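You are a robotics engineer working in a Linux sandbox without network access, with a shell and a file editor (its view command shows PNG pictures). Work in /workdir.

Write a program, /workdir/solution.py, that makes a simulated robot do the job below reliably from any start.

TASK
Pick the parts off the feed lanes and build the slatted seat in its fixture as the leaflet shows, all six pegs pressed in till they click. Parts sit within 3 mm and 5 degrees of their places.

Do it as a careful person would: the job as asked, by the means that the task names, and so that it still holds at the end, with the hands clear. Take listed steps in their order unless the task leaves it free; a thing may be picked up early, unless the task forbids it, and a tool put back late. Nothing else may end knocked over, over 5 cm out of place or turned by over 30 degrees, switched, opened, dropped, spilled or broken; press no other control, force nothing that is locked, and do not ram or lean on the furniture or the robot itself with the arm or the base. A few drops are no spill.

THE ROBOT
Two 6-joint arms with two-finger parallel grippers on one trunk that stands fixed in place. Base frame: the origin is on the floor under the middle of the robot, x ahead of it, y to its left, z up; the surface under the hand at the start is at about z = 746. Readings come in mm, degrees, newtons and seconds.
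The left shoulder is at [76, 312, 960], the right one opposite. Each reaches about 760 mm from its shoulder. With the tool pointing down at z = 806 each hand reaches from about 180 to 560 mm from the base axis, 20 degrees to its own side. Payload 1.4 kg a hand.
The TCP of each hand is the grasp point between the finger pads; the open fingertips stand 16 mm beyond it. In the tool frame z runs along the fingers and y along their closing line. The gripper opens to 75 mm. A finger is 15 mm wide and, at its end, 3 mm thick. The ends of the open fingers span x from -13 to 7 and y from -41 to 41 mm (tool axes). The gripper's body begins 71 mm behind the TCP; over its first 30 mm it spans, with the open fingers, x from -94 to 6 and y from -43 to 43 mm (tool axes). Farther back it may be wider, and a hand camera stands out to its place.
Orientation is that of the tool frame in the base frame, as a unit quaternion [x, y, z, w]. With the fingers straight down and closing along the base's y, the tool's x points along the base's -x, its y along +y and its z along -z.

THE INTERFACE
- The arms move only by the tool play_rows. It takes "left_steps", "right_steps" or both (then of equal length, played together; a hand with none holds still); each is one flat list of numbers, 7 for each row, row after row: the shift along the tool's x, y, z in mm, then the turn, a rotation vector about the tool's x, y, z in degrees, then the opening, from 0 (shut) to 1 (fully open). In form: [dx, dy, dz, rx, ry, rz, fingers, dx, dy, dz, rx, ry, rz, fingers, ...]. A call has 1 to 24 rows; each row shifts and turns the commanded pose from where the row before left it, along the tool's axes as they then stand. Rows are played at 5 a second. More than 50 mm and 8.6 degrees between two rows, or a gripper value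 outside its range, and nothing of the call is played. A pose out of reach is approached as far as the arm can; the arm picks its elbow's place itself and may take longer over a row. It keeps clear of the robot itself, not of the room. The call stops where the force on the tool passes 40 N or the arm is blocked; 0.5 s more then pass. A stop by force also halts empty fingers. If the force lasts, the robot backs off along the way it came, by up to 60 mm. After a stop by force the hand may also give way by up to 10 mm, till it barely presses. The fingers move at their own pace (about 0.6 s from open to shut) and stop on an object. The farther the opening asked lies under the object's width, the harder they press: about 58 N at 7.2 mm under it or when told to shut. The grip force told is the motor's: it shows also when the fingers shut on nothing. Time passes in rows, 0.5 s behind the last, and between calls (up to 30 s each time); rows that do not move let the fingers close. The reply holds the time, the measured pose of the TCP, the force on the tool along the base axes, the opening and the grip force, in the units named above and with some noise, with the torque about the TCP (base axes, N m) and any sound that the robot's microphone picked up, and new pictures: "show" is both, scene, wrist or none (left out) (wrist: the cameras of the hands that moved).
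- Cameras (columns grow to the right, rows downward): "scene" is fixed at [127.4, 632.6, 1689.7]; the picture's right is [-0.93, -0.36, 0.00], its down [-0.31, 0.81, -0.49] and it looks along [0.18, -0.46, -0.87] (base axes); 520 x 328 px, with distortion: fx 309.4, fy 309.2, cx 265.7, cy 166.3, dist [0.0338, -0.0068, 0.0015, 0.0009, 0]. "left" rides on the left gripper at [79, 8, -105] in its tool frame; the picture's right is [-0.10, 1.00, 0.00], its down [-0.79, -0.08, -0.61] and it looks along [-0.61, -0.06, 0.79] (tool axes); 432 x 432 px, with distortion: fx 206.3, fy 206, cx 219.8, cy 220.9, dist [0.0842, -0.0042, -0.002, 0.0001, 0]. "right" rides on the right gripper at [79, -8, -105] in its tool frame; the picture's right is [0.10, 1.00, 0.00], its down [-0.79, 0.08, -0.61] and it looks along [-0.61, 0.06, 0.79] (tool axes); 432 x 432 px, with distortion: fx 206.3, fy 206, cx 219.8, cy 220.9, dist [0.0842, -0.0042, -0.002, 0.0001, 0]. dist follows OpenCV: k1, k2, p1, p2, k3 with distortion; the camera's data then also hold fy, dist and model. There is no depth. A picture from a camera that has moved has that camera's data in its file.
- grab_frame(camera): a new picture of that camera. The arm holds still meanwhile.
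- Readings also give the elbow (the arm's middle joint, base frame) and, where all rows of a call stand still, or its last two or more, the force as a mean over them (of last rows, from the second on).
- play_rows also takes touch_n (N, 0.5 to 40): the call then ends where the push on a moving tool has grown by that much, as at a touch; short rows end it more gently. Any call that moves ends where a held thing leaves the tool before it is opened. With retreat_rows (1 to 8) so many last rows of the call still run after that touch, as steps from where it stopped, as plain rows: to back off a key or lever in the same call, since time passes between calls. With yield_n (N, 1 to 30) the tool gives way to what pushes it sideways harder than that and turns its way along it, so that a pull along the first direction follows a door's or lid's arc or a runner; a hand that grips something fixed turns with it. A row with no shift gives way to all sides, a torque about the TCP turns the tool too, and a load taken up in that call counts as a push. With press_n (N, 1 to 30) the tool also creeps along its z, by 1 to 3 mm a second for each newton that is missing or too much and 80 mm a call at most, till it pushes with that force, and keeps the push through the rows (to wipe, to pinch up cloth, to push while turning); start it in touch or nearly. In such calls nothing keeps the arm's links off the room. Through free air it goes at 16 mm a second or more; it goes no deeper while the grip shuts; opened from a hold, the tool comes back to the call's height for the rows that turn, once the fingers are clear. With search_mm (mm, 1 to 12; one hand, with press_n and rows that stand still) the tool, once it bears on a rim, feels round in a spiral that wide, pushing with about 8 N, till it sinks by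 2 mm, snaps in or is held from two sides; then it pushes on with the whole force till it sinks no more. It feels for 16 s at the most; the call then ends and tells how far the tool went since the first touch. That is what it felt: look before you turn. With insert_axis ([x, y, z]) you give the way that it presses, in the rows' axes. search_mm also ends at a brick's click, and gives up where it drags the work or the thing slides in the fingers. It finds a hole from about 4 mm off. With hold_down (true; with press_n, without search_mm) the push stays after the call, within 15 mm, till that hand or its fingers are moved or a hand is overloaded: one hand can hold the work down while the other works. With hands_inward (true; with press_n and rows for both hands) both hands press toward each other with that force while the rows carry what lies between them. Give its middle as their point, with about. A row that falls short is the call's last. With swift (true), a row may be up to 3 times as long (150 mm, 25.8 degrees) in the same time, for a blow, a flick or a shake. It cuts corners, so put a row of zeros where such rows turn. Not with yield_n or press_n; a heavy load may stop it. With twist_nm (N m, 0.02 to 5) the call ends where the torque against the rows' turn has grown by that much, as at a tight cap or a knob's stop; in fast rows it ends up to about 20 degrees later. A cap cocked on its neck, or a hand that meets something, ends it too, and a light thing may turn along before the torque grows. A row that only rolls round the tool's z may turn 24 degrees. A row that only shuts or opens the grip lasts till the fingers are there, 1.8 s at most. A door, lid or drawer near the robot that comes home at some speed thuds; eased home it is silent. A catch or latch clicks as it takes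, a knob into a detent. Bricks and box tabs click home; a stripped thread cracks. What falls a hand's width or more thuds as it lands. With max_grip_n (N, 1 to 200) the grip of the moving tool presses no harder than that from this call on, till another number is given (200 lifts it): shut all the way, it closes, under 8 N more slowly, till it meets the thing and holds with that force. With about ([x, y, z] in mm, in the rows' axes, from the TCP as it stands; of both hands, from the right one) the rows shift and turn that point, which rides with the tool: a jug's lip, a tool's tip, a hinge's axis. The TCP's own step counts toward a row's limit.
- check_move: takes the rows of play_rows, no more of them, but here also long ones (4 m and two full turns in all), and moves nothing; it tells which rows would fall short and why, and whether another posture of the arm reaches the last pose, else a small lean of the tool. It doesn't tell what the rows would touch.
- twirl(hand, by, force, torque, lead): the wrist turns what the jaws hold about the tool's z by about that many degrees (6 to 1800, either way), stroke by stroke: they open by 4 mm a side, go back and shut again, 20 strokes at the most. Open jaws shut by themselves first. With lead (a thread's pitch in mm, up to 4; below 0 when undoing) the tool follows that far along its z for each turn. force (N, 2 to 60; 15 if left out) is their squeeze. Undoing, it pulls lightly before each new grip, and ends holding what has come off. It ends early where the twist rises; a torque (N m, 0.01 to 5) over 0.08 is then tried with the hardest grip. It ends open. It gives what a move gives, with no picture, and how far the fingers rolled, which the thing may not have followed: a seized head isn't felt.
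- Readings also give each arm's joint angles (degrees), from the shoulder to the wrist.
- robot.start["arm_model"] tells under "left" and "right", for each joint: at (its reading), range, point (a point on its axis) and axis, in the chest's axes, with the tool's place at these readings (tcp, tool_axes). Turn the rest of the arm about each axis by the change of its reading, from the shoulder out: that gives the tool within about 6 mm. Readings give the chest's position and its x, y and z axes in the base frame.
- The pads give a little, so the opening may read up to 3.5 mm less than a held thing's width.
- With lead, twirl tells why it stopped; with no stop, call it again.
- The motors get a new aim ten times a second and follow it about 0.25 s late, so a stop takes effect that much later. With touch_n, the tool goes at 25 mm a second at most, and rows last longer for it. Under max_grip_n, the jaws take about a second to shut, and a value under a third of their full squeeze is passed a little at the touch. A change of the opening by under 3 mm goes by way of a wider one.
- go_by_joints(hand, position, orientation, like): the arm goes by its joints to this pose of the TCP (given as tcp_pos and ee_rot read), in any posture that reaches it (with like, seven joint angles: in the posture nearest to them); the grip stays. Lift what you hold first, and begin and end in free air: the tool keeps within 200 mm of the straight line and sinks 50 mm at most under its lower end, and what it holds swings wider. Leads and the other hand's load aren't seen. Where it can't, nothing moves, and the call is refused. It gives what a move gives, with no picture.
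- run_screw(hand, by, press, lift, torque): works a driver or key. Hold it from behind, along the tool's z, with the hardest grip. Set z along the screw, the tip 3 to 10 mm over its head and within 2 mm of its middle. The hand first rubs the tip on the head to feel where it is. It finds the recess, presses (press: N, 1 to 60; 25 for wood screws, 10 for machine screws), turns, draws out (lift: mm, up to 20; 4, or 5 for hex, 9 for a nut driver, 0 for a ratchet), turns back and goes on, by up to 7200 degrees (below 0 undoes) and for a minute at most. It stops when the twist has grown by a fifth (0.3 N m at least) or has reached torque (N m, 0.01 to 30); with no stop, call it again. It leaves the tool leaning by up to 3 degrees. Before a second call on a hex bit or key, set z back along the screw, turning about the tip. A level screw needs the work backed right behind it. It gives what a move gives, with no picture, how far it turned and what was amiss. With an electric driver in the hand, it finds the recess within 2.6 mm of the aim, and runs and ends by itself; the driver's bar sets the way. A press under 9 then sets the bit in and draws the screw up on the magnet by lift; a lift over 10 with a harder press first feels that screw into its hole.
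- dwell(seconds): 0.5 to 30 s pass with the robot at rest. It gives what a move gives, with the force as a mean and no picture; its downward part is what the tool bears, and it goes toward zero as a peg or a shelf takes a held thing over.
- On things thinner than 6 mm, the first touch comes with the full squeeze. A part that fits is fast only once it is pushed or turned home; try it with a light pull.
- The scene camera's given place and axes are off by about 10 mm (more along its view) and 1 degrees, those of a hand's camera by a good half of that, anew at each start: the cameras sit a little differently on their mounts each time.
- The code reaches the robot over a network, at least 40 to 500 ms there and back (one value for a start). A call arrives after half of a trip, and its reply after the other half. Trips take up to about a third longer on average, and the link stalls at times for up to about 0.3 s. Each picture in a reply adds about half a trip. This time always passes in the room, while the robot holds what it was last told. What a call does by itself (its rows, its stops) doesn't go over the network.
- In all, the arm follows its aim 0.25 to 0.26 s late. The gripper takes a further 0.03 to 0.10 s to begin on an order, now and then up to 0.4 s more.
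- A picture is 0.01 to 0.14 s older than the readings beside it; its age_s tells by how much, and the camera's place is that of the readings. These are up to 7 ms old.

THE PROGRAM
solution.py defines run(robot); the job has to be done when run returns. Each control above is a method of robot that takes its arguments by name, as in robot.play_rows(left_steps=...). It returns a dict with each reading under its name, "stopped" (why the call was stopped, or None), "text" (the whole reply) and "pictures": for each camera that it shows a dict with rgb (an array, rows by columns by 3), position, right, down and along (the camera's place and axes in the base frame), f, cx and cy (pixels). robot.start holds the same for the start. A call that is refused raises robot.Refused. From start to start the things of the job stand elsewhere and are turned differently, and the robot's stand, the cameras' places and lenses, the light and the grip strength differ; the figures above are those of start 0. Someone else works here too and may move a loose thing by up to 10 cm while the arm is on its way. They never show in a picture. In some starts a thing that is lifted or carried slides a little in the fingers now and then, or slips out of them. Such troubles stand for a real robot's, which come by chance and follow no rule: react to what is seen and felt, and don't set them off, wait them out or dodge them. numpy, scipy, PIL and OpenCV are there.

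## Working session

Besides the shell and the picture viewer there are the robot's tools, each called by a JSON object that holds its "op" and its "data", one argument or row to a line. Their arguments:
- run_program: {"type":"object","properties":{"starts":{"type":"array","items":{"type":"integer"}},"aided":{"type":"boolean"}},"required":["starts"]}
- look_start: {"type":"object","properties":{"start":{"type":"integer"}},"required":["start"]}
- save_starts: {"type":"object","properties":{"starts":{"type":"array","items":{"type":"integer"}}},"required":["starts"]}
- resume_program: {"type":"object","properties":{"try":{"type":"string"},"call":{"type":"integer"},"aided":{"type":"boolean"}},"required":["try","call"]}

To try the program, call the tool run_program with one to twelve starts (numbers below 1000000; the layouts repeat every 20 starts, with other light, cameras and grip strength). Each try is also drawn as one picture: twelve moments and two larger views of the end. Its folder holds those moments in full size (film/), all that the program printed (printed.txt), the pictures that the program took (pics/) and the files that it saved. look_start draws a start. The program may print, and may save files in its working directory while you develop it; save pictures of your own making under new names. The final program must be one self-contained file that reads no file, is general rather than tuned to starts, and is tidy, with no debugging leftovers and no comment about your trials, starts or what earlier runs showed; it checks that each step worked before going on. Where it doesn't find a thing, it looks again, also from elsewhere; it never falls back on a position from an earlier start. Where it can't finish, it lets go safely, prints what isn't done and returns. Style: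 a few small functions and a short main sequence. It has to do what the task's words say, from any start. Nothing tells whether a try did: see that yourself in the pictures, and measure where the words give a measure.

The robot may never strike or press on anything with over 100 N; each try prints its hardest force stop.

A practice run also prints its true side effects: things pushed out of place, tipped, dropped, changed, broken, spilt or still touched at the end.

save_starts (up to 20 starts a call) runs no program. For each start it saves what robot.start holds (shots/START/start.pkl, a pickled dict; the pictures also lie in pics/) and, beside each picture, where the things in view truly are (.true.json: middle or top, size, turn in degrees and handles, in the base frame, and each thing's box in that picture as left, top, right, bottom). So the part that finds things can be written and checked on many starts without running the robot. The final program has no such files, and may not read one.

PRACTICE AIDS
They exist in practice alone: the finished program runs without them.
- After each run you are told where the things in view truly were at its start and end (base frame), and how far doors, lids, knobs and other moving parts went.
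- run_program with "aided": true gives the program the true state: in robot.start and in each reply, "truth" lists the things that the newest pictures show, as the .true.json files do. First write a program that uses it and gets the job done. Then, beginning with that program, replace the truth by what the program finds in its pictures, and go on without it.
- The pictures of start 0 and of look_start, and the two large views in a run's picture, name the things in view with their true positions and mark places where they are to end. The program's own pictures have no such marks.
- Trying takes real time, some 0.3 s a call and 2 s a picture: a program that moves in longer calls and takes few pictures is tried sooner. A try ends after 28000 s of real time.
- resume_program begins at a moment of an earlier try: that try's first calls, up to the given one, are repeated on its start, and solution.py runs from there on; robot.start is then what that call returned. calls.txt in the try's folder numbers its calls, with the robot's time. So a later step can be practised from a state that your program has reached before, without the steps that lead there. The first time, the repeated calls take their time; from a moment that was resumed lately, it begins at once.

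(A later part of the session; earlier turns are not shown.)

```bash
cd /workdir; python3 dev/seat.py 033 2>&1 | tail -50; grep -h "heights\|retry" runs/033*/trace.txt | head -60
```

```text
pale slat    129s l H d6 y3 y4 y4 y2 y2 y2 x2 x2 x2 x2 y-0 R1.6 P[0.0, 0.0, 0.0] true [116.   0.   9.] yaw -90.0 tilt 0
pale slat     63s l H d3 y2 y-0 R0.7 P[0.0, 0.0, 0.0] true [0. 0. 9.] yaw -90.0 tilt 0
pale slat    296s r H d8 y7 y7 y8 y7 x7 x7 x4 x4 x4 x5 y4 y4 y3 y4 y5 x4 x4 x5 x4 x3 x3 y3 y3 y2 y4 y5 x4 x3 x3 x3 x4 x4 R4.9 H d5 y3 y2 y1 y3 x3 x3 x2 x2 x2 y2 y2 y1 y3 y4 x3 x2 x2 x2 x3 x2 y2 y1 y1 y2 x2 x1 x1 x2 x2 x2 R3.6 JUMP H d6 y5 y5 y4 y5 y5 x-0 R0.5 P[0.0, 0.0, 0.0] true [-116.    0.    9.] yaw 90.0 tilt 0
## start307
pale slat     81s l H d8 y8 y1 y-0 R0.3 P[0.0, 0.0, 0.0] true [0. 0. 9.] yaw -90.0 tilt 0
pale slat    273s r H d7 y5 y5 y4 y5 y6 y6 x6 x5 x5 x4 y5 y4 y4 y5 y6 y6 x5 x5 x5 x4 y4 y4 y4 y5 y6 y6 x5 x5 x5 R6.5 H d8 y5 y4 y4 y5 x5 x4 x4 x5 y5 y4 y3 y5 x5 x4 x4 x5 y4 y3 y3 y4 y5 y5 x4 x3 x3 x4 x4 x4 R5.4 JUMP H d8 y2 y-0 R1.0 P[0.0, 0.0, 0.0] true [-116.    0.    9.] yaw 90.0 tilt 0
pale slat     65s l H d4 y1 y2 y2 y1 y0 R0.8 P[0.0, 0.0, 0.0] true [116.   0.   9.] yaw 90.0 tilt 0
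## start308
pale slat     68s  !!the left hand did not get to its place.
setback        4s 
pale slat    145s 
pale slat    145s 
pale slat    106s r JUMP H d5 y3 y3 y4 y2 x2 x-2 R-0.7 P[0.0, 0.0, 0.0] true [-116.    0.    9.] yaw 90.0 tilt 0
pale slat     57s l H d0 R0.7 P[0.0, 0.0, 0.0] true [116.   0.   9.] yaw -90.0 tilt 0
pale slat    162s r H d8 y7 y4 y2 y2 y1 y1 x2 x1 x1 x2 x2 x1 y1 y1 y1 R1.8 JUMP H d8 y8 y2 y-1 R0.3 P[0.0, 0.0, 0.0] true [0. 0. 9.] yaw 90.0 tilt 0
## start309
pale slat     80s l H d8 y8 y7 y1 y-1 R0.3 P[0.0, 0.0, 0.0] true [0. 0. 9.] yaw -90.0 tilt 0
pale slat    191s l JUMP H d19 y19 y18 y17 y20 x19 x19 x19 x19 y20 y19 y19 y19 x19 x19 x18 x19 y19 y19 y18 y19 x19 x19 x18 x19 R19.6 JUMP H d8 y3 y1 y3 y2 x1 x1 x1 x2 y0 R0.8 P[0.0, 0.0, 0.0] true [116.   0.   9.] yaw 90.0 tilt 0
pale slat     60s r H d2 y0 R0.8 P[0.0, 0.0, 0.0] true [-116.    0.    9.] yaw 90.0 tilt 0
## start311
pale slat     82s l H d5 y2 y2 y3 y-2 R-0.8 P[0.0, 0.0, 0.0] true [0. 0. 9.] yaw -90.0 tilt 0
pale slat     66s r H d0 R0.4 P[0.0, 0.0, 0.0] true [-116.    0.    9.] yaw 90.0 tilt 0
pale slat    159s l H d20 y20 y20 y19 y21 x21 x20 x20 x21 y21 y21 y20 y21 x21 x21 x20 x21 y20 y20 y20 y20 x21 x20 x20 x20 R21.8 JUMP H d10 y1 y0 R3.2 P[0.0, 0.0, 0.0] true [116.   0.   9.] yaw 90.0 tilt 0
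## start312
pale slat     67s l H d1 y-2 R-0.3 P[0.0, 0.0, 0.0] true [0. 0. 9.] yaw -90.0 tilt 0
pale slat    190s r H d8 y6 y3 y2 y1 x2 x2 x1 x2 x3 x3 y2 y4 y2 y1 y0 R1.2 JUMP H d6 y6 y5 y5 y5 y6 y7 x3 x3 x3 x3 y2 y3 y3 y2 y2 y2 x2 x2 x2 R2.6 JUMP H d-0 R0.1 P[0.0, 0.0, 0.0] true [-116.    0.    9.] yaw 90.0 tilt 0
pale slat     59s l H d2 y1 y0 y-0 R1.7 P[0.0, 0.0, 0.0] true [116.   0.   9.] yaw 90.0 tilt 0
## start313
pale slat    202s JUMP 
pale slat     67s l H d7 y-0 R0.0 P[0.0, 0.0, 0.0] true [116.   0.   9.] yaw -90.0 tilt 0
pale slat    162s r H d8 y8 y8 y7 y6 y3 x4 x4 x3 x4 x4 y3 y3 y2 y3 y3 y3 x3 x3 x2 x2 x3 y2 y2 y2 y2 y2 y2 x2 x2 x1 x2 R2.6 JUMP JUMP H d5 y3 y3 y3 y2 x3 x-0 R0.3 P[0.0, 0.0, 0.0] true [-116.    0.    9.] yaw 90.0 tilt 0
pale slat     50s l H d0 R0.8 P[0.0, 0.0, 0.0] true [0. 0. 9.] yaw -90.0 tilt 0
## start314
pale slat     95s l H d3 y2 y2 y3 y1 y-2 R-1.0 P[0.0, 0.0, 0.0] true [0. 0. 9.] yaw -90.0 tilt 0
pale slat     76s l H d4 y1 y1 y1 y-0 R0.4 P[0.0, 0.0, 0.0] true [116.   0.   9.] yaw 90.0 tilt 0
pale slat    172s r H d8 y7 y6 y5 y6 x5 x5 x5 x5 y5 y6 y6 y5 y5 y5 x5 x5 x5 x5 x6 x6 y6 y5 y6 y5 y4 y4 x4 x4 x4 x5 x5 x5 R6.2 JUMP H d1 y-1 R0.4 P[0.0, 0.0, 0.0] true [-116.    0.    9.] yaw 90.0 tilt 0
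## start315
pale slat     30s l  !!the pale slat slipped out of the fingers.
setback       67s 
pale slat     61s l H d5 y0 R1.0 P[0.0, 0.0, 0.0] true [0. 0. 9.] yaw -90.0 tilt 0
pale slat    161s r H d6 y4 y4 y3 y5 y5 y5 x5 x4 x4 x3 y4 y3 y3 y4 y4 y5 x2 x1 x2 x1 x1 x0 R1.6 JUMP JUMP H d8 y3 y1 y1 y-1 R-0.0 P[0.0, 0.0, 0.0] true [-116.    0.    9.] yaw 90.0 tilt 0
pale slat     66s l JUMP H d2 y2 y3 y3 y0 R2.0 P[0.0, 0.0, 0.0] true [116.   0.   9.] yaw 90.0 tilt 0
## start317
pale slat     89s l H d-0 R0.5 P[0.0, 0.0, 0.0] true [116.   0.   9.] yaw -90.0 tilt 0
pale slat     65s r H d7 y3 y1 y-1 R0.4 P[0.0, 0.0, 0.0] true [0. 0. 9.] yaw 90.0 tilt 0
pale slat     58s l H d1 y0 R1.0 P[0.0, 0.0, 0.0] true [-116.    0.    9.] yaw -90.0 tilt 0
## start319
pale slat    109s l H d5 y3 y3 y3 y2 y3 y3 x2 x2 x2 x-1 R0.5 P[0.0, 0.0, 0.0] true [0. 0. 9.] yaw -90.0 tilt 0
pale slat     59s r H d-0 R0.1 P[0.0, 0.0, 0.0] true [-116.    0.    9.] yaw 90.0 tilt 0
pale slat     63s l H d6 y4 y3 y5 y-0 R0.8 P[0.0, 0.0, 0.0] true [116.   0.   9.] yaw 90.0 tilt 0
heights 0.1 0.7 2.3 true [116.   0.  10.] yaw -90.0 tilt 4
heights 0.3 -0.1 0.2 true [-116.    0.    9.] yaw -90.0 tilt 1
heights -0.3 -0.3 -0.1 true [0. 0. 9.] yaw 90.0 tilt 1
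heights -0.1 0.9 2.2 true [116.   0.  11.] yaw -90.0 tilt 4
heights -0.5 0.3 2.0 true [ 0.  0. 10.] yaw -90.0 tilt 2
heights 3.6 4.8 12.7 true [-112.    0.   15.] yaw 89.0 tilt 9
retry pale slat [-116.    0.]
heights 2.2 5.5 8.2 true [-114.    0.   15.] yaw 89.0 tilt 8
retry pale slat [-116.    0.]
heights -0.2 0.5 2.3 true [-116.    0.   10.] yaw 90.0 tilt 3
heights -0.1 -0.0 2.1 true [-1.  0. 10.] yaw -90.0 tilt 4
heights 5.4 3.5 11.3 true [-114.    0.   16.] yaw 90.0 tilt 4
retry pale slat [-116.    0.]
heights 4.5 7.1 9.4 true [-115.    0.   16.] yaw 89.0 tilt 3
retry pale slat [-116.    0.]
heights -0.3 0.5 1.7 true [-116.    0.    9.] yaw 90.0 tilt 1
heights 0.0 1.1 4.5 true [116.   0.   9.] yaw 90.0 tilt 1
heights -1.5 0.9 3.8 true [-116.    0.    9.] yaw 90.0 tilt 1
heights 0.4 0.8 2.5 true [116.   0.  10.] yaw -90.0 tilt 0
heights 0.9 4.3 8.7 true [ 1.  0. 14.] yaw 90.0 tilt 3
retry pale slat [0. 0.]
heights -0.8 -0.3 0.4 true [0. 0. 9.] yaw 90.0 tilt 0
heights -0.7 -0.1 1.3 true [ 0.  0. 10.] yaw -90.0 tilt 1
heights 18.8 22.5 24.8 true [127.  -5.  31.] yaw 90.0 tilt 10
retry pale slat [116.   0.]
heights 0.2 1.3 3.2 true [116.   0.  10.] yaw 90.0 tilt 1
heights 0.1 1.0 1.1 true [-116.    0.   10.] yaw 90.0 tilt 3
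heights -1.6 -0.6 0.2 true [0. 0. 9.] yaw -90.0 tilt 1
heights 0.1 0.1 0.2 true [-116.    0.    9.] yaw 90.0 tilt 0
heights 20.2 20.4 23.2 true [126.  -3.  31.] yaw 90.0 tilt 11
retry pale slat [116.   0.]
heights 0.2 3.1 4.1 true [116.   0.  12.] yaw 90.0 tilt 2
heights -1.6 -0.6 0.6 true [0. 0. 9.] yaw -90.0 tilt 0
heights 0.3 4.1 7.6 true [-115.    0.   13.] yaw 90.0 tilt 13
retry pale slat [-116.    0.]
heights 2.2 4.8 9.5 true [-114.    2.   15.] yaw 89.0 tilt 4
retry pale slat [-116.    0.]
heights -0.0 -0.2 -0.0 true [-116.    0.   10.] yaw 90.0 tilt 0
heights -0.2 1.3 3.4 true [116.   0.   9.] yaw 90.0 tilt 0
heights -0.2 -0.1 0.5 true [116.   0.  10.] yaw -90.0 tilt 2
heights 1.8 6.1 12.6 true [-114.    5.   15.] yaw 89.0 tilt 4
retry pale slat [-116.    0.]
heights -0.3 1.2 5.3 true [-116.    0.   10.] yaw 90.0 tilt 2
heights 0.4 0.8 1.2 true [ 0.  0. 10.] yaw -90.0 tilt 2
heights -1.5 -1.8 2.6 true [0. 0. 9.] yaw -90.0 tilt 1
heights -0.4 0.2 0.6 true [116.   0.  10.] yaw 90.0 tilt 3
heights 4.9 7.2 9.1 true [-114.    0.   16.] yaw 89.0 tilt 3
retry pale slat [-116.    0.]
heights -0.9 0.1 1.0 true [-116.    0.    9.] yaw 90.0 tilt 0
heights 0.1 1.1 3.2 true [0. 0. 9.] yaw -90.0 tilt 1
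heights 0.4 6.5 13.7 true [-114.    0.   14.] yaw 89.0 tilt 4
retry pale slat [-116.    0.]
heights -1.2 0.0 1.2 true [-116.    0.    9.] yaw 90.0 tilt 0
heights 0.5 1.4 3.9 true [116.   0.  10.] yaw 90.0 tilt 3
heights -0.3 -0.0 0.0 true [116.   0.  10.] yaw -90.0 tilt 1
heights -0.6 0.7 1.2 true [ 0.  0. 10.] yaw 90.0 tilt 2
heights 0.4 1.3 2.9 true [-116.    0.   10.] yaw -90.0 tilt 1
heights -0.6 0.7 2.8 true [ 0.  0. 10.] yaw -90.0 tilt 3
heights -0.2 0.1 0.5 true [-116.    0.    9.] yaw 90.0 tilt 0
heights -0.5 1.1 2.0 true [116.   0.  10.] yaw 90.0 tilt 3
```

```bash
cd /workdir; wc -l src/*.py; cat src/c_arm.py
```

```text
  221 src/a_geom.py
  169 src/b_see.py
  272 src/c_arm.py
  465 src/d_survey.py
   72 src/e_hold.py
  248 src/f_parts.py
  219 src/g_pegs.py
   81 src/y_main.py
  127 src/z_debug.py
 1874 total


# ---------------------------------------------------------------- the arms

JOINT_RANGE = np.array([[-148, 173], [-88, 118], [22, 175], [-88, 88], [2, 178], [-118, 118]], float)
LINK_MASSES = ((1, (0, 0, 130), 1.3), (2, (-50, 0, 120), 0.9), (3, (0, 0, 40), 0.4), (4, (0, 0, 20), 0.35),
               (5, (8, 0, 70), 0.7))


def joint_axes(side):
    return np.array([(0, 0, -side), (0, 1, 0), (0, 1, 0), (0, 1, 0), (-side, 0, 0), (0, 0, -side)], float)


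def link_frames(side, joints):
    """The frame behind each joint and last that of the tool, in the robot's base frame."""
    links = ((60, 300 * side, 960), (20, 0, 0), (0, 0, 264), (-60, 0, 245), (0, 0, 73.7), (0, 0, 0))
    turns = joint_axes(side) * (joints - [0, 0, 0, 0, 90, 0])[..., None]
    steps = poses(np.concatenate([np.broadcast_to(links, turns.shape), turns], -1))
    return list(itertools.accumulate([*np.moveaxis(steps, -3, 0), pose(44, 0, 166.5)], np.matmul))


def solve_joints(side, tools):
    """The joint angles for tool poses in the base frame; beyond reach, the elbow's leaves its range."""
    x, z = tools[..., :3, 0], tools[..., :3, 2]
    wrist = tools[..., :3, 3] - 166.5 * z - 44 * x - [60, 300 * side, 960]
    yaw, out = np.arctan2(wrist[..., 1], wrist[..., 0]), unit(wrist * [1, 1, 0])
    across = np.cross([0, 0, 1], out)
    pitch = np.arctan2(dot(z, out), z[..., 2]) % (2 * np.pi)
    r, h = dot(wrist, out) - 20 - 73.7 * np.sin(pitch), wrist[..., 2] - 73.7 * np.cos(pitch)
    bend = np.arccos(np.clip((r * r + h * h - 264 ** 2 - 252.2 ** 2) / (2 * 264 * 252.2), -1, 1))
    shoulder = np.arctan2(r, h) - np.arctan2(252.2 * np.sin(bend), 264 + 252.2 * np.cos(bend))
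    elbow, unrolled = bend + np.arctan2(60, 245), unit(np.cross(across, z))
    roll = np.arctan2(dot(x, np.cross(z, unrolled)), dot(x, unrolled))
    lean = np.pi / 2 + side * np.arcsin(np.clip(dot(z, across), -1, 1))
    return np.degrees(np.stack([-side * yaw, shoulder, elbow, pitch - shoulder - elbow, lean, -side * roll], -1))


def trunk_gap(readings, opening):
    """How far the hand keeps from the space round the arms' platform, which the robot does not let it enter."""
    sides = [(x, max(opening / 2 + 20.5, 36), -57) for x in (3, -91)] + [(-90, 36, -136), (0, opening / 2 + 3.5, 0)]
    points = apply(readings, [*sides, *np.multiply(sides, [1, -1, 1]), (94, 0, -126)])
    return np.maximum(points[..., 0] - 170, points[..., 2] - 877).min(-1)


def gravity_torques(side, joints):
    frames = np.array(link_frames(side, joints)[:6])
    axes, moments = np.einsum("jab,jb->ja", frames[:, :3, :3], joint_axes(side)), np.zeros((6, 3))
    for link, centre, mass in LINK_MASSES:
        moments[:link + 1] += (apply(frames[link], centre) - frames[:link + 1, :3, 3]) * mass * 9.81e-3
    return moments[:, 0] * axes[:, 1] - moments[:, 1] * axes[:, 0]


class Calibration:
    """A Kalman filter for where an arm's camera truly is at given joint readings.

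    Its state: the base's shift and turn, the joints' offsets, their flex under the arm's weight, the
    camera's shift on its mount, and a rest that only holds near the last posture.
    """
    REST = np.array([1.0, 1.0, 1.0, 0.25, 0.25, 0.25])

    def __init__(self, side, mount):
        self.side, self.mount, self.base, self.joints = side, mount, np.eye(4), np.zeros(6)
        self.state = np.r_[np.zeros(10), 0, 0.03, 0, 0.85, 1.8, 0, np.zeros(12)]
        self.cov = spread(15, 15, 4, 3, 1, 1, 2, 2, 2, 4, 0.01, 0.12, 0.2, 0.4, 0.6, 0.01,
                          1.5, 1.5, 1.5, 0.5, 0.5, 0.5, *self.REST)

    def camera(self, joints, state=None, torques=None):
        s = self.state if state is None else state
        torques = gravity_torques(self.side, joints) if torques is None else torques
        tool = link_frames(self.side, joints + s[4:10] + s[10:16] * torques)[-1]
        return pose(*s[:3], rz=s[3]) @ self.base @ tool @ self.mount @ pose(*s[16:22] + s[22:])

    def joints_for(self, tools):
        """Roughly the joint readings at which the tool truly has these poses."""
        s = self.state
        tools = inv(pose(*s[:3], rz=s[3]) @ self.base) @ tools @ self.mount @ inv(self.mount @ pose(*s[16:22]))
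        return solve_joints(self.side, tools) - s[4:10] - s[10:16] * [0, 11, 5, 0, 0, 0]

    def predict(self, joints):
        """The camera's pose and covariance."""
        keep = 0.9 * np.exp(-norm(joints - self.joints) / 30)
        fade = np.r_[np.ones(22), [keep] * 6]
        self.state, self.joints = self.state * fade, joints
        self.cov = self.cov * np.outer(fade, fade) + spread(*np.zeros(22), *self.REST) * (1 - keep ** 2)
        torques = gravity_torques(self.side, joints)
        self.guess = self.camera(joints, None, torques)
        self.slope = np.array([twist(inv(self.guess) @ self.camera(joints, self.state + 0.01 * axis, torques))
                               for axis in np.eye(28)]).T / 0.01
        return self.guess, self.slope @ self.cov @ self.slope.T

    def update(self, view):
        before = self.slope @ self.cov @ self.slope.T
        gain = self.cov @ self.slope.T @ inv(before)
        self.state = self.state + gain @ twist(inv(self.guess) @ view.pose)
        self.cov = self.cov - gain @ (before - view.cov) @ gain.T


def told_camera(picture):
    axes = np.array([picture["right"], picture["down"], picture["along"]]).T
    return pose(*picture["position"], *Rotation.from_matrix(axes).as_rotvec(degrees=True))


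class Arm:
    """One arm. Its moves take true tool poses in the world frame."""

    def __init__(self, robot, name):
        self.robot, self.name, self.side = robot, name, 1 if name == "left" else -1
        self.load, self.fingers, self.heard = None, 1.0, ""
        self.read(robot.start)
        self.aim, self.lag = self.reading, np.eye(4)
        self.told_mount = inv(self.reading) @ told_camera(robot.start["pictures"][name])
        self.calibration = Calibration(self.side, self.told_mount)

    def read(self, reply):
        turn = Rotation.from_quat(reply[self.name + "_ee_rot"]).as_rotvec(degrees=True)
        self.reading = pose(*reply[self.name + "_tcp_pos"], *turn)
        self.opening, self.reply = reply[self.name + "_grip_width"], reply
        self.force = np.array(reply[self.name + "_ft_force"])

    @property
    def joints(self):
        return solve_joints(self.side, self.reading)

    @property
    def mount(self):
        return self.calibration.mount

    def tool(self, joints=None):
        return self.calibration.camera(self.joints if joints is None else joints) @ inv(self.mount)

    def held(self):
        """The pose of the load in the tool's frame."""
        return self.mount @ self.load.pose

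    def carried(self):
        """The pose of the load in the world."""
        return self.tool() @ self.held()

    def holding(self, at):
        """The tool pose that puts the load at this pose."""
        return at @ inv(self.held())

    def reading_for(self, goal):
        """The pose that the arm reads when its tool truly is at the goal."""
        reading = inv(self.calibration.base) @ goal
        for _ in range(3):
            joints = solve_joints(self.side, reading)
            reading = link_frames(self.side, joints)[-1] @ inv(self.tool(joints)) @ goal
        return reading

    def slack(self, goals, opening=None):
        """The degrees left to the end of a joint's range at each goal, or with an opening the mm to the trunk if less.

        Those of a stretched elbow count less, as they give little more reach.
        """
        joints = self.calibration.joints_for(goals)
        slack = np.minimum(joints - JOINT_RANGE[:, 0], JOINT_RANGE[:, 1] - joints).min(-1)
        slack = np.minimum(slack, 0.45 * (joints[..., 2] - JOINT_RANGE[2, 0]))
        return np.minimum(slack, trunk_gap(link_frames(self.side, joints)[-1], opening)) if opening else slack

    def within_reach(self, goal):
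        """The goal, with the tool leaning outward as far as the arm needs it to."""
        out = goal[:3, 3] - apply(self.calibration.base, [60, 300 * self.side, 0])
        axis, leans = np.cross(out, [0, 0, 1]) / norm(out[:2]), []
        for angle in range(0, 46, 3):
            leans.append(about(goal[:3, 3], pose(0, 0, 0, *axis * angle)) @ goal)
            if self.slack(leans[-1]) > 4:
                break
        return max(leans, key=self.slack)

    def off_trunk(self, aim):
        """The aim, with the hand leaning away from the trunk as far as it has to."""
        leans = about(aim[:3, 3], poses(grid(*[[0]] * 4, range(16), [0]))) @ aim
        return leans[np.minimum(trunk_gap(leans, max(self.opening, 75 * self.fingers)), 3).argmax()]

    def send(self, rows, options):
        """Have these rows played. Returns whether they were played to their end."""
        try:
            self.read(self.robot.play_rows(**{self.name + "_steps": np.ravel(rows).tolist()}, **options))
        except self.robot.Refused:
            print("! refused") #D
            self.read(self.robot.dwell(seconds=0.5))
            return False
        self.heard += self.reply["text"]
        return not (self.reply["stopped"] or "out of reach" in self.reply["text"])

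    def play(self, path, wait=0, free=True, **options):
        """Play a path of readings. In free air the arm's present lag behind its aim is made up for."""
        if free:
            self.lag = inv(self.reading) @ self.aim
        rows = []
        for point in path:
            point = self.off_trunk(point @ self.lag)
            step = twist(inv(self.aim) @ point)
            count = int(max(norm(step[:3]) / 45, norm(step[3:]) / 8)) + 1
            points = [between(self.aim, point, k / count) for k in range(count + 1)]
            rows += [[*twist(inv(a) @ b), self.fingers] for a, b in zip(points, points[1:])]
            self.aim = point
        rows += [[0, 0, 0, 0, 0, 0, self.fingers]] * wait
        for k in range(0, len(rows), 24):
            stopped = not self.send(np.array(rows[k:k + 24], float), options)
            if stopped:
                self.aim, self.lag = self.reading, np.eye(4)
            if self.load and self.opening < 4:
                kind, self.load = self.load.kind, None
                raise Failed(f"the {kind} slipped out of the fingers")
            if stopped:
                return False
        return True

    def move(self, *goals, speed=30, **options):
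        """Go through the goals in straight lines, at that many mm a row."""
        path, last = [], self.reading
        for goal in map(self.reading_for, goals):
            count = int(norm(goal[:3, 3] - last[:3, 3]) / speed) + 1
            path += [between(last, goal, (k + 1) / count) for k in range(count)]
            last = goal
        return self.play(path, **options)

    def press(self, *goals, speed=3, **options):
        """Aim through goals that lie beyond what the tool touches: the soft joints turn that into a push."""
        path, last = [], self.aim @ inv(self.lag)
        for goal in map(self.reading_for, goals):
            step = twist(inv(last) @ goal)
            count = int(max(norm(step[:3]), 1.5 * norm(step[3:])) / speed) + 1
            path += [between(last, goal, (k + 1) / count) for k in range(count)]
            last = goal
        return self.play(path, free=False, **options)

    def relax(self):
        self.press(self.tool(), speed=6)

    def swing(self, goal):
        """Go to the goal by the joints, starting and stopping softly. The shoulder lifts where the load would hang low."""
        change = solve_joints(self.side, self.reading_for(goal)) - self.joints
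        count = int(max(abs(change[:3]).max() / 4, abs(change).max() / 6)) + 2
        shares = (1 - np.cos(np.linspace(0, np.pi, count + 1)[1:])) / 2
        path = self.joints + change * shares[:, None]
        for joints in path if self.load else ():
            while apply(self.tool(joints) @ self.held(), self.load.shape.corners)[:, 2].min() < 88:
                joints[1] -= 0.5
        return self.play(link_frames(self.side, path)[-1])

    def settle(self, goal, within, most=15):
        """Move to the goal, and on in small steps against the joints' friction until the readings agree."""
        for k, share in enumerate((1, 0.7, *[0.45] * 8)):
            miss = twist(inv(self.tool()) @ goal)
            if norm(miss * [1, 1, 1, 1.5, 1.5, 1.5]) < within + 0.25 * k or not self.move(between(self.tool(), goal, share)):
                break
        print("    settled", k, twist(inv(self.tool()) @ goal)) #D
        if norm((goal - self.tool())[:3, 3]) > most:
            raise Failed(f"the {self.name} hand did not get to its place")

    def grip(self, opening, **options):
        wait = 2 + int(abs(opening / 75 - self.fingers) * 4)
        self.fingers = min(opening / 75, 1.0)
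        self.play([], wait=wait, free=False, **options)

    def picture(self):
        """A picture taken once the arm is at rest."""
        for _ in range(4):
            picture, before = self.robot.grab_frame(camera=self.name)["pictures"][self.name], self.reading
            self.reading = told_camera(picture) @ inv(self.told_mount)
            if norm((self.reading - before)[:3, 3]) < 2:
                break
            print("  moved", twist(inv(before) @ self.reading)) #D
        return picture

    def view(self, picture=None, joints=None):
        view = View(picture or self.picture(), *self.calibration.predict(self.joints if joints is None else joints))
        view.mask_hand(self.mount, self.opening)
        return view
```

```bash
cd /workdir; cat src/f_parts.py src/e_hold.py
```

```text
# ---------------------------------------------------------------- slats and rails

GRASPS = grid((0, 90, -90, 180), (0, 180), (38, 0, -38), (0, 10, -10, 20, -20, 35, -35), (0, 5, -5, 10, -10))
FROM_TOP = GRASPS[:, 0] == 0
GRASP_COSTS = abs(GRASPS - [0, 0, 38, 0, 0]) @ [1 / 15, 0, 1 / 30, 1 / 8, 0] + (GRASPS[:, 4] / 7) ** 2
SQUEEZED = poses(np.sign(GRASPS[:, 4:]) * [0, 0, 0, -2, 0, 0])
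ASIDES = poses(grid([0], (0, 4, -4), *[[0]] * 4))
JOLTS = poses(grid((-3, 0, 3), range(-6, 7, 3), range(-12, 13, 4), (-6, 0, 6), (-4, -2, 0, 2, 4), [0]))
SEATED = spread(0.4, 0.4, 0.3, 0.3, 0.1, 0.15)


def grasps_of(shape):
    """The tool's poses in a part's frame: on each of its faces, either way round, shifted along, pitched and rolled."""
    grasps = []
    for face, turn, offset, pitch, roll in GRASPS:
        width, height = shape.size[:0:-1] if face % 180 else shape.size[1:]
        pads = pose(-offset, 0, (height + width * np.radians(abs(roll))) / 2 - 6.5) @ DOWN @ pose(ry=pitch) @ pose(rx=roll)
        grasps.append(backed(pose(rx=face) @ pose(rz=turn) @ pads, 8))
    return np.array(grasps)


def width_in(shape, grasp):
    return shape.size[abs(grasp[:3, 1]).argmax()]


def grasp_costs(arm, shape, places, these, things, asides=ASIDES):
    """What it costs to have the open hand on a part, for each of its places and each of these grasps."""
    grasps = grasps_of(shape)[these]
    tools, costs = places[:, None, None] @ grasps[:, None] @ asides, np.zeros((len(places), len(grasps)))
    for width in shape.size[1:]:
        alike = [width_in(shape, grasp) == width for grasp in grasps]
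        costs[:, alike] = awkwardness(arm, tools[:, alike], width + 14, things).min(2)
    return costs


def seat_costs(cell, arm, tools, width):
    """What it costs to work a part into its slot at each of these tool poses: that needs play and a bent elbow."""
    play, elbow = np.minimum(arm.slack(tools, width), 18), np.minimum(arm.calibration.joints_for(tools)[..., 2], 54)
    return awkwardness(arm, tools, width + 10, cell.fixed + cell.placed) + 0.3 * (18 - play) + 0.5 * (54 - elbow)


def next_part(cell, kind):
    """Share out the loose parts of this kind to the free slots. Returns the first job: cost, arm, part, grasp, slot."""
    parts, grasps = cell.all(kind), grasps_of(SHAPES[kind])[FROM_TOP]
    slots = np.array([[slot, slot @ pose(rz=180)] for slot in cell.free_slots(kind)])
    places = np.array([part.pose for part in parts])
    picks = np.stack([grasp_costs(arm, SHAPES[kind], places, FROM_TOP, cell.things()) for arm in cell.arms], 1)
    seated = slots[:, :, None] @ grasps @ SQUEEZED[FROM_TOP]
    seats = np.stack([seat_costs(cell, arm, seated, SHAPES[kind].size[1]) for arm in cell.arms], 2)
    costs = picks[:, None, None] + seats + GRASP_COSTS[FROM_TOP] + cell.doubt(2, len(grasps))
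    least = costs.min((2, 3, 4))
    part, slot = min(zip(*linear_sum_assignment(least)), key=lambda job: (in_lane(parts[job[0]]), least[job]))
    way, arm, grasp = cheapest(costs[part, slot])
    print("plan", least[linear_sum_assignment(least)], cell.arms[arm].name, twist(parts[part].pose), twist(slots[slot, way])[[0, 1, 5]], GRASPS[FROM_TOP][grasp], picks[part, arm, grasp].round(1)) #D
    return least[part, slot], cell.arms[arm], parts[part], grasps[grasp], slots[slot, way]


def ease_in(cell, arm, tool, opening):
    """Shift the tool aside a little, so that the open fingers pass between the part and its neighbours."""
    shifts = grid([0], range(-5, 6), *[[0]] * 4)
    free = room(apply(tool @ poses(shifts), hand_points(arm, opening)), cell.things(), 5).min(1)
    return tool @ pose(*shifts[np.argmax(free - abs(shifts[:, 1]) / 10)])


def look_at_part(cell, arm, part):
    """Look at a part from near by, and make sure that it still lies as it was seen."""
    before, part.cov = part.pose, part.cov + spread(1, 1, 1, 0.5, 0.2, 0.2)
    view = cell.look(arm)
    if merit(part) < 0.7 or not in_lane(part):
        refind(view, part, part.pose @ JOLTS, JOLTED, cell.things(part))
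        cell.look(arm)
    if merit(part) < 0.5 - 0.02 * cell.setbacks or merit(part) < 0.75 and norm((part.pose - before)[:3, 3]) > 7:
        cell.forget(part)
        raise Failed(f"a {part.kind} is no longer where it was seen")


def pick_part(cell, arm, part, grasp):
    width = width_in(part.shape, grasp)
    make_way(cell, arm)
    arm.fingers = (width + 14) / 75
    if norm(twist(inv(arm.tool()) @ backed(part.pose @ grasp, 70))) > 50:
        travel(arm, backed(part.pose @ grasp, 50))
    for gap in (60, 26):
        arm.settle(arm.within_reach(backed(part.pose @ grasp, gap)), 2.5)
        look_at_part(cell, arm, part)
    tool = ease_in(cell, arm, part.pose @ grasp, width + 14)
    arm.settle(backed(tool, 20), 1)
    arm.move(backed(tool, 8), speed=6)
    arm.settle(tool, 1.2, most=5)
    print("at grasp", twist(inv(tool) @ arm.tool())) #D
    arm.grip(0)
    print("opening", arm.opening) #D
    if abs(arm.opening - width) > 5:
        cell.forget(part)
        raise Failed(f"the fingers missed the {part.kind}")
    held = twist(inv(arm.tool()) @ part.pose @ grasp) * [1, 0, 1, 0, 1, 0]
    lift(cell, arm, part, pose(*held) @ inv(grasp), (1, 0.5, 1, 2.5, 0.7, 0.7))
    print("in hand", twist(arm.held() @ grasp)) #D


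def under_grip(arm, at):
    """The frame of a part at this pose, moved along it to where the fingers hold it."""
    return at @ pose(inv(arm.held())[0, 3])


def seat_miss(arm, slot):
    return twist(inv(under_grip(arm, slot)) @ under_grip(arm, arm.carried()))


def bear_down(arm, slot, spot, push):
    """Press the held part down, and sideways toward a spot in its slot by aiming that far past it."""
    miss, frame = seat_miss(arm, slot), under_grip(arm, slot)
    aim = pose(*spot + push * unit(1.5 * spot - miss[:2]), miss[2] - 14, rz=-miss[5] * push / 10)
    arm.press(arm.holding(frame @ aim @ inv(frame) @ slot), speed=4)
    print("  bear", abs(spot).argmax(), push * np.sign(spot.sum()), seat_miss(arm, slot), arm.force) #D
    return seat_miss(arm, slot)


def stroke(arm, slot, spot):
    """Slide the held part till it has passed a spot in its slot or has dropped in. False if it meets a stop."""
    for push in (6, 14, 22):
        miss = bear_down(arm, slot, spot, push)
        if dot(miss[:2] - spot, spot) > 0 or miss[2] < 0.5:
            return True
    return False


def work_in(arm, slot):
    """Slide the held part to and fro till it has dropped into its slot or meets stops all round. Returns its height."""
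    first, stops = int(arm.load.kind != "side rail"), 0
    for k in range(12):
        axis, miss = (first + k // 2) % 2, seat_miss(arm, slot)
        if miss[2] < 0.5 or stops == 4:
            break
        way = -way if k % 2 else np.copysign(1, -miss[axis])
        stops = 0 if stroke(arm, slot, np.eye(2)[axis] * way * (2 + k / 4)) else stops + 1
    height = seat_miss(arm, slot)[2]
    arm.relax()
    return height


def set_on(cell, arm, slot):
    """Bring the held part over its slot, looking twice, and lower it onto the rim. Slats keep off the high walls."""
    rim = 19 if arm.load.kind == "cross rail" else 10
    inward = -np.sign(slot[0, 3]) * (arm.load.kind == "pale slat")
    at = lambda height, aside: arm.holding(pose(aside * inward, 0, height) @ slot)
    for height in (50, 30):
        arm.settle(arm.within_reach(at(height, 1.5)), 2)
        check_load(cell, arm)
    arm.move(at(rim + 9, 1.5))
    arm.settle(at(rim + 4, 0.5), 1)
    print("hover", seat_miss(arm, slot)) #D
    arm.press(at(rim - 12, 0))
    print("down", seat_miss(arm, slot), arm.force) #D


def off_slot(part, slot):
    return abs(apply(part.pose, part.shape.corners) - apply(slot, part.shape.corners)).max() > 3.5


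def check_seat(cell, arm, part, slot):
    """See that a part that was let go lies in its slot. In doubt, look at it from other sides as well."""
    view, others = cell.look(arm), cell.things(part)
    print("seen", twist(inv(slot) @ part.pose), merit(part)) #D
    seen, part.pose, part.cov = part.pose, slot, SEATED
    refind(view, part, raised(slot, 8) @ JOLTS, JOLTED, others)
    if off_slot(part, slot) or merit(part) < 0.55:
        guesses = [slot, seen, part.pose, *(raised(slot, 5) @ pose(rx=roll) for roll in (-18, 18))]
        views = [view, *look_over(cell, slot)]
        fits = [fit_to_views(part.kind, at, views, others) for at in guesses]
        print("doubt", *[(int(e), twist(inv(slot) @ p.pose), round(merit(p), 2)) for e, p in fits]) #D
        part.pose = max(fits, key=lambda fit: fit[0])[1].pose
    print("placed", part.kind, twist(inv(slot) @ part.pose), merit(part), _true(cell, part)) #D
    if off_slot(part, slot):
        cell.placed.remove(part)
        cell.loose.append(part)
        raise Failed(f"a {part.kind} does not lie in its place")
    part.pose, part.cov = slot, SEATED


def seat_part(cell, arm, slot):
    """Work the held part into its slot, see that no corner of it is caught on the rim, and let go of it."""
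    corners = arm.load.shape.corners
    for highest in (6, 7, 9):
        set_on(cell, arm, slot)
        felt = work_in(arm, slot)
        print("relaxed", seat_miss(arm, slot), arm.force) #D
        heights = (apply(inv(slot) @ check_load(cell, arm), corners) - corners)[:, 2]
        print("heights", round(felt, 1), heights.mean().round(1), heights.max().round(1), _true(cell, Thing("", None, slot, None))) #D
        if min(felt + 2.5, heights.mean()) < 3 and heights.max() < highest:
            return check_seat(cell, arm, release(arm, cell.placed, 90), slot)
        print("retry", arm.load.kind, twist(slot)[:2]) #D
        arm.move(raised(arm.tool(), 30), speed=6)
    raise Failed(f"a {arm.load.kind} does not go into its place")


def free_rests(cell, shape, things):
    """The poses that a part can have in the lanes' free rests, each with a cost for the turning that is then left."""
    goals = np.array([lane_pose(shape, 0, y, roll) @ pose(rz=turn)
                      for y in cell.rests for roll in (45, -45, 135, -135) for turn in (0, 180)])
    goals, plain = goals[[apart(goal, things) for goal in goals]], (GRASPS[:, 2:4] == [38, 0]).all(1)
    later = [grasp_costs(arm, shape, goals, plain, things) + 8 * GRASP_COSTS[plain] for arm in cell.arms]
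    return goals, np.min(later, axis=(0, 2))


def put_down_part(cell, arm):
    """Lay the held part into free rests of a lane, with its top as far up as the hand can turn it."""
    goals, costs = free_rests(cell, arm.load.shape, cell.things())
    costs += awkwardness(arm, arm.holding(goals), arm.opening + 10, cell.things()) + cell.doubt(len(goals))
    goal = goals[np.argmin(costs + norm(goals - arm.carried(), axis=(1, 2)) / 200)]
    print("put down", costs.min(), twist(goal)) #D
    travel(arm, arm.holding(goal))
    arm.settle(arm.within_reach(arm.holding(raised(goal, 55))), 2)
    check_load(cell, arm)
    arm.settle(arm.holding(raised(goal, 20)), 1.5)
    arm.move(arm.holding(raised(goal, -6)), speed=4)
    part = release(arm, cell.loose, 70)
    look_at_part(cell, arm, part)


def move_part(cell, part):
    """Take a part that cannot be brought into its slot as it lies, and lay it down a better way."""
    (goals, later), plans = free_rests(cell, part.shape, cell.things(part)), []
    for arm in cell.arms:
        picks = grasp_costs(arm, part.shape, part.pose[None], slice(None), cell.things())[0]
        these = np.flatnonzero(picks < 3 * TOO_AWKWARD)
        puts = grasp_costs(arm, part.shape, goals, these, cell.things(part), ASIDES[:1])
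        costs = (picks + GRASP_COSTS + cell.doubt(len(GRASPS)))[these] + (puts + later[:, None]).min(0)
        plans += [(cost, arm, grasp) for cost, grasp, put in zip(costs, these, puts.min(0)) if put < 3 * TOO_AWKWARD]
    if not plans:
        cell.forget(part)
        raise Failed(f"a {part.kind} lies where the hands cannot take it")
    cost, arm, grasp = min(plans, key=lambda plan: plan[0])
    print("move part", cost, arm.name, GRASPS[grasp]) #D
    pick_part(cell, arm, part, grasps_of(part.shape)[grasp])
    put_down_part(cell, arm)


def fit_part(cell, kind):
    cost, arm, part, grasp, slot = next_part(cell, kind)
    if cost > 2 * TOO_AWKWARD:
        return move_part(cell, part)
    pick_part(cell, arm, part, grasp)
    _trouble(cell, arm, slot) #D
    travel(arm, arm.holding(slot))
    seat_part(cell, arm, slot)


# ---------------------------------------------------------------- taking and holding

TOO_AWKWARD = 25
SLIDES = poses(grid(range(-12, 13, 3), [0], range(-9, 10, 3), [0], range(-15, 16, 3), [0]))


def strain(arm, tools, opening):
    """A cost that grows as these tool poses, or those a little above them, near the arm's limits."""
    slack = np.minimum(arm.slack(tools, opening), arm.slack(raised(tools, 35)))
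    return 10 * np.exp(-np.maximum(slack, -9) / 3)


def awkwardness(arm, tools, opening, things):
    """The strain at each of these tool poses, plus a cost that grows as the hand nears one of the things."""
    cost, hand = strain(arm, tools, opening), hand_points(arm, opening)
    reached = cost < 30
    for chunk in np.array_split(np.argwhere(reached), reached.sum() // 300 + 1):
        index = tuple(chunk.T)
        cost[index] += 18 * np.exp(-np.maximum(room(apply(tools[index], hand), things).min(1), -5) / 2.1)
    return np.where(reached, cost, 200)


def cheapest(costs):
    return np.unravel_index(costs.argmin(), costs.shape)


def in_grip(arm, *sigma):
    """The covariance of the load, from its spreads along and about the tool's axes."""
    back = adjoint(inv(arm.held()))
    return back @ spread(*sigma) @ back.T


def droops(held):
    """The slides outward and the swings of a held peg. It is too small to show a slide toward the camera."""
    ways = [(0, 0, 1, 0, 0, 0), (0, 0, 0, 0, 1, 0), (0, 0, 0, *np.cross([0, 1, 0], held[:3, 2]))]
    return about(np.array([0, 0, 10]), poses(grid((0, 2, 4, 6), range(-15, 16, 3), range(-24, 25, 4)) @ ways))


def check_load(cell, arm):
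    """Look, and return where the held thing is. It may have slid in the fingers."""
    view, load = arm.view(), arm.load
    load.cov = load.cov + in_grip(arm, 0.4, 0.1, 0.4, 0.7, 0.5, 0.2)
    slides, play = (droops(arm.held()), 0.7) if load.kind == "peg" else (SLIDES, 2)
    places = view.pose @ inv(arm.mount) @ slides @ arm.held()
    refind(view, load, places, in_grip(arm, play, 0.5, play, 3, 2, 1), cell.things())
    return cell.look(arm, view=view).pose @ load.pose


def lift(cell, arm, thing, held, sigma):
    """Lift the thing that the fingers have shut on, and see how it lies in them."""
    cell.loose.remove(thing)
    arm.load = Thing(thing.kind, thing.shape, inv(arm.mount) @ held, RIGID, True)
    arm.load.cov = thing.cov + in_grip(arm, *sigma)
    arm.move(raised(arm.tool(), 15), speed=6)
    arm.move(arm.within_reach(raised(arm.tool(), 70)))
    check_load(cell, arm)


def release(arm, things, height):
    """Open the fingers, add what they held to these things, and lift the hand that high off it."""
    thing, arm.load = Thing(arm.load.kind, arm.load.shape, arm.carried(), spread(1, 1, 2, 2, 1.5, 0.5)), None
    things.append(thing)
    back_off(arm, height)
    return thing


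def back_off(arm, height):
    arm.grip(arm.opening + 10)
    arm.move(backed(arm.tool(), 20), speed=7)
    arm.move(arm.within_reach(raised(arm.tool(), height - 20)))
```

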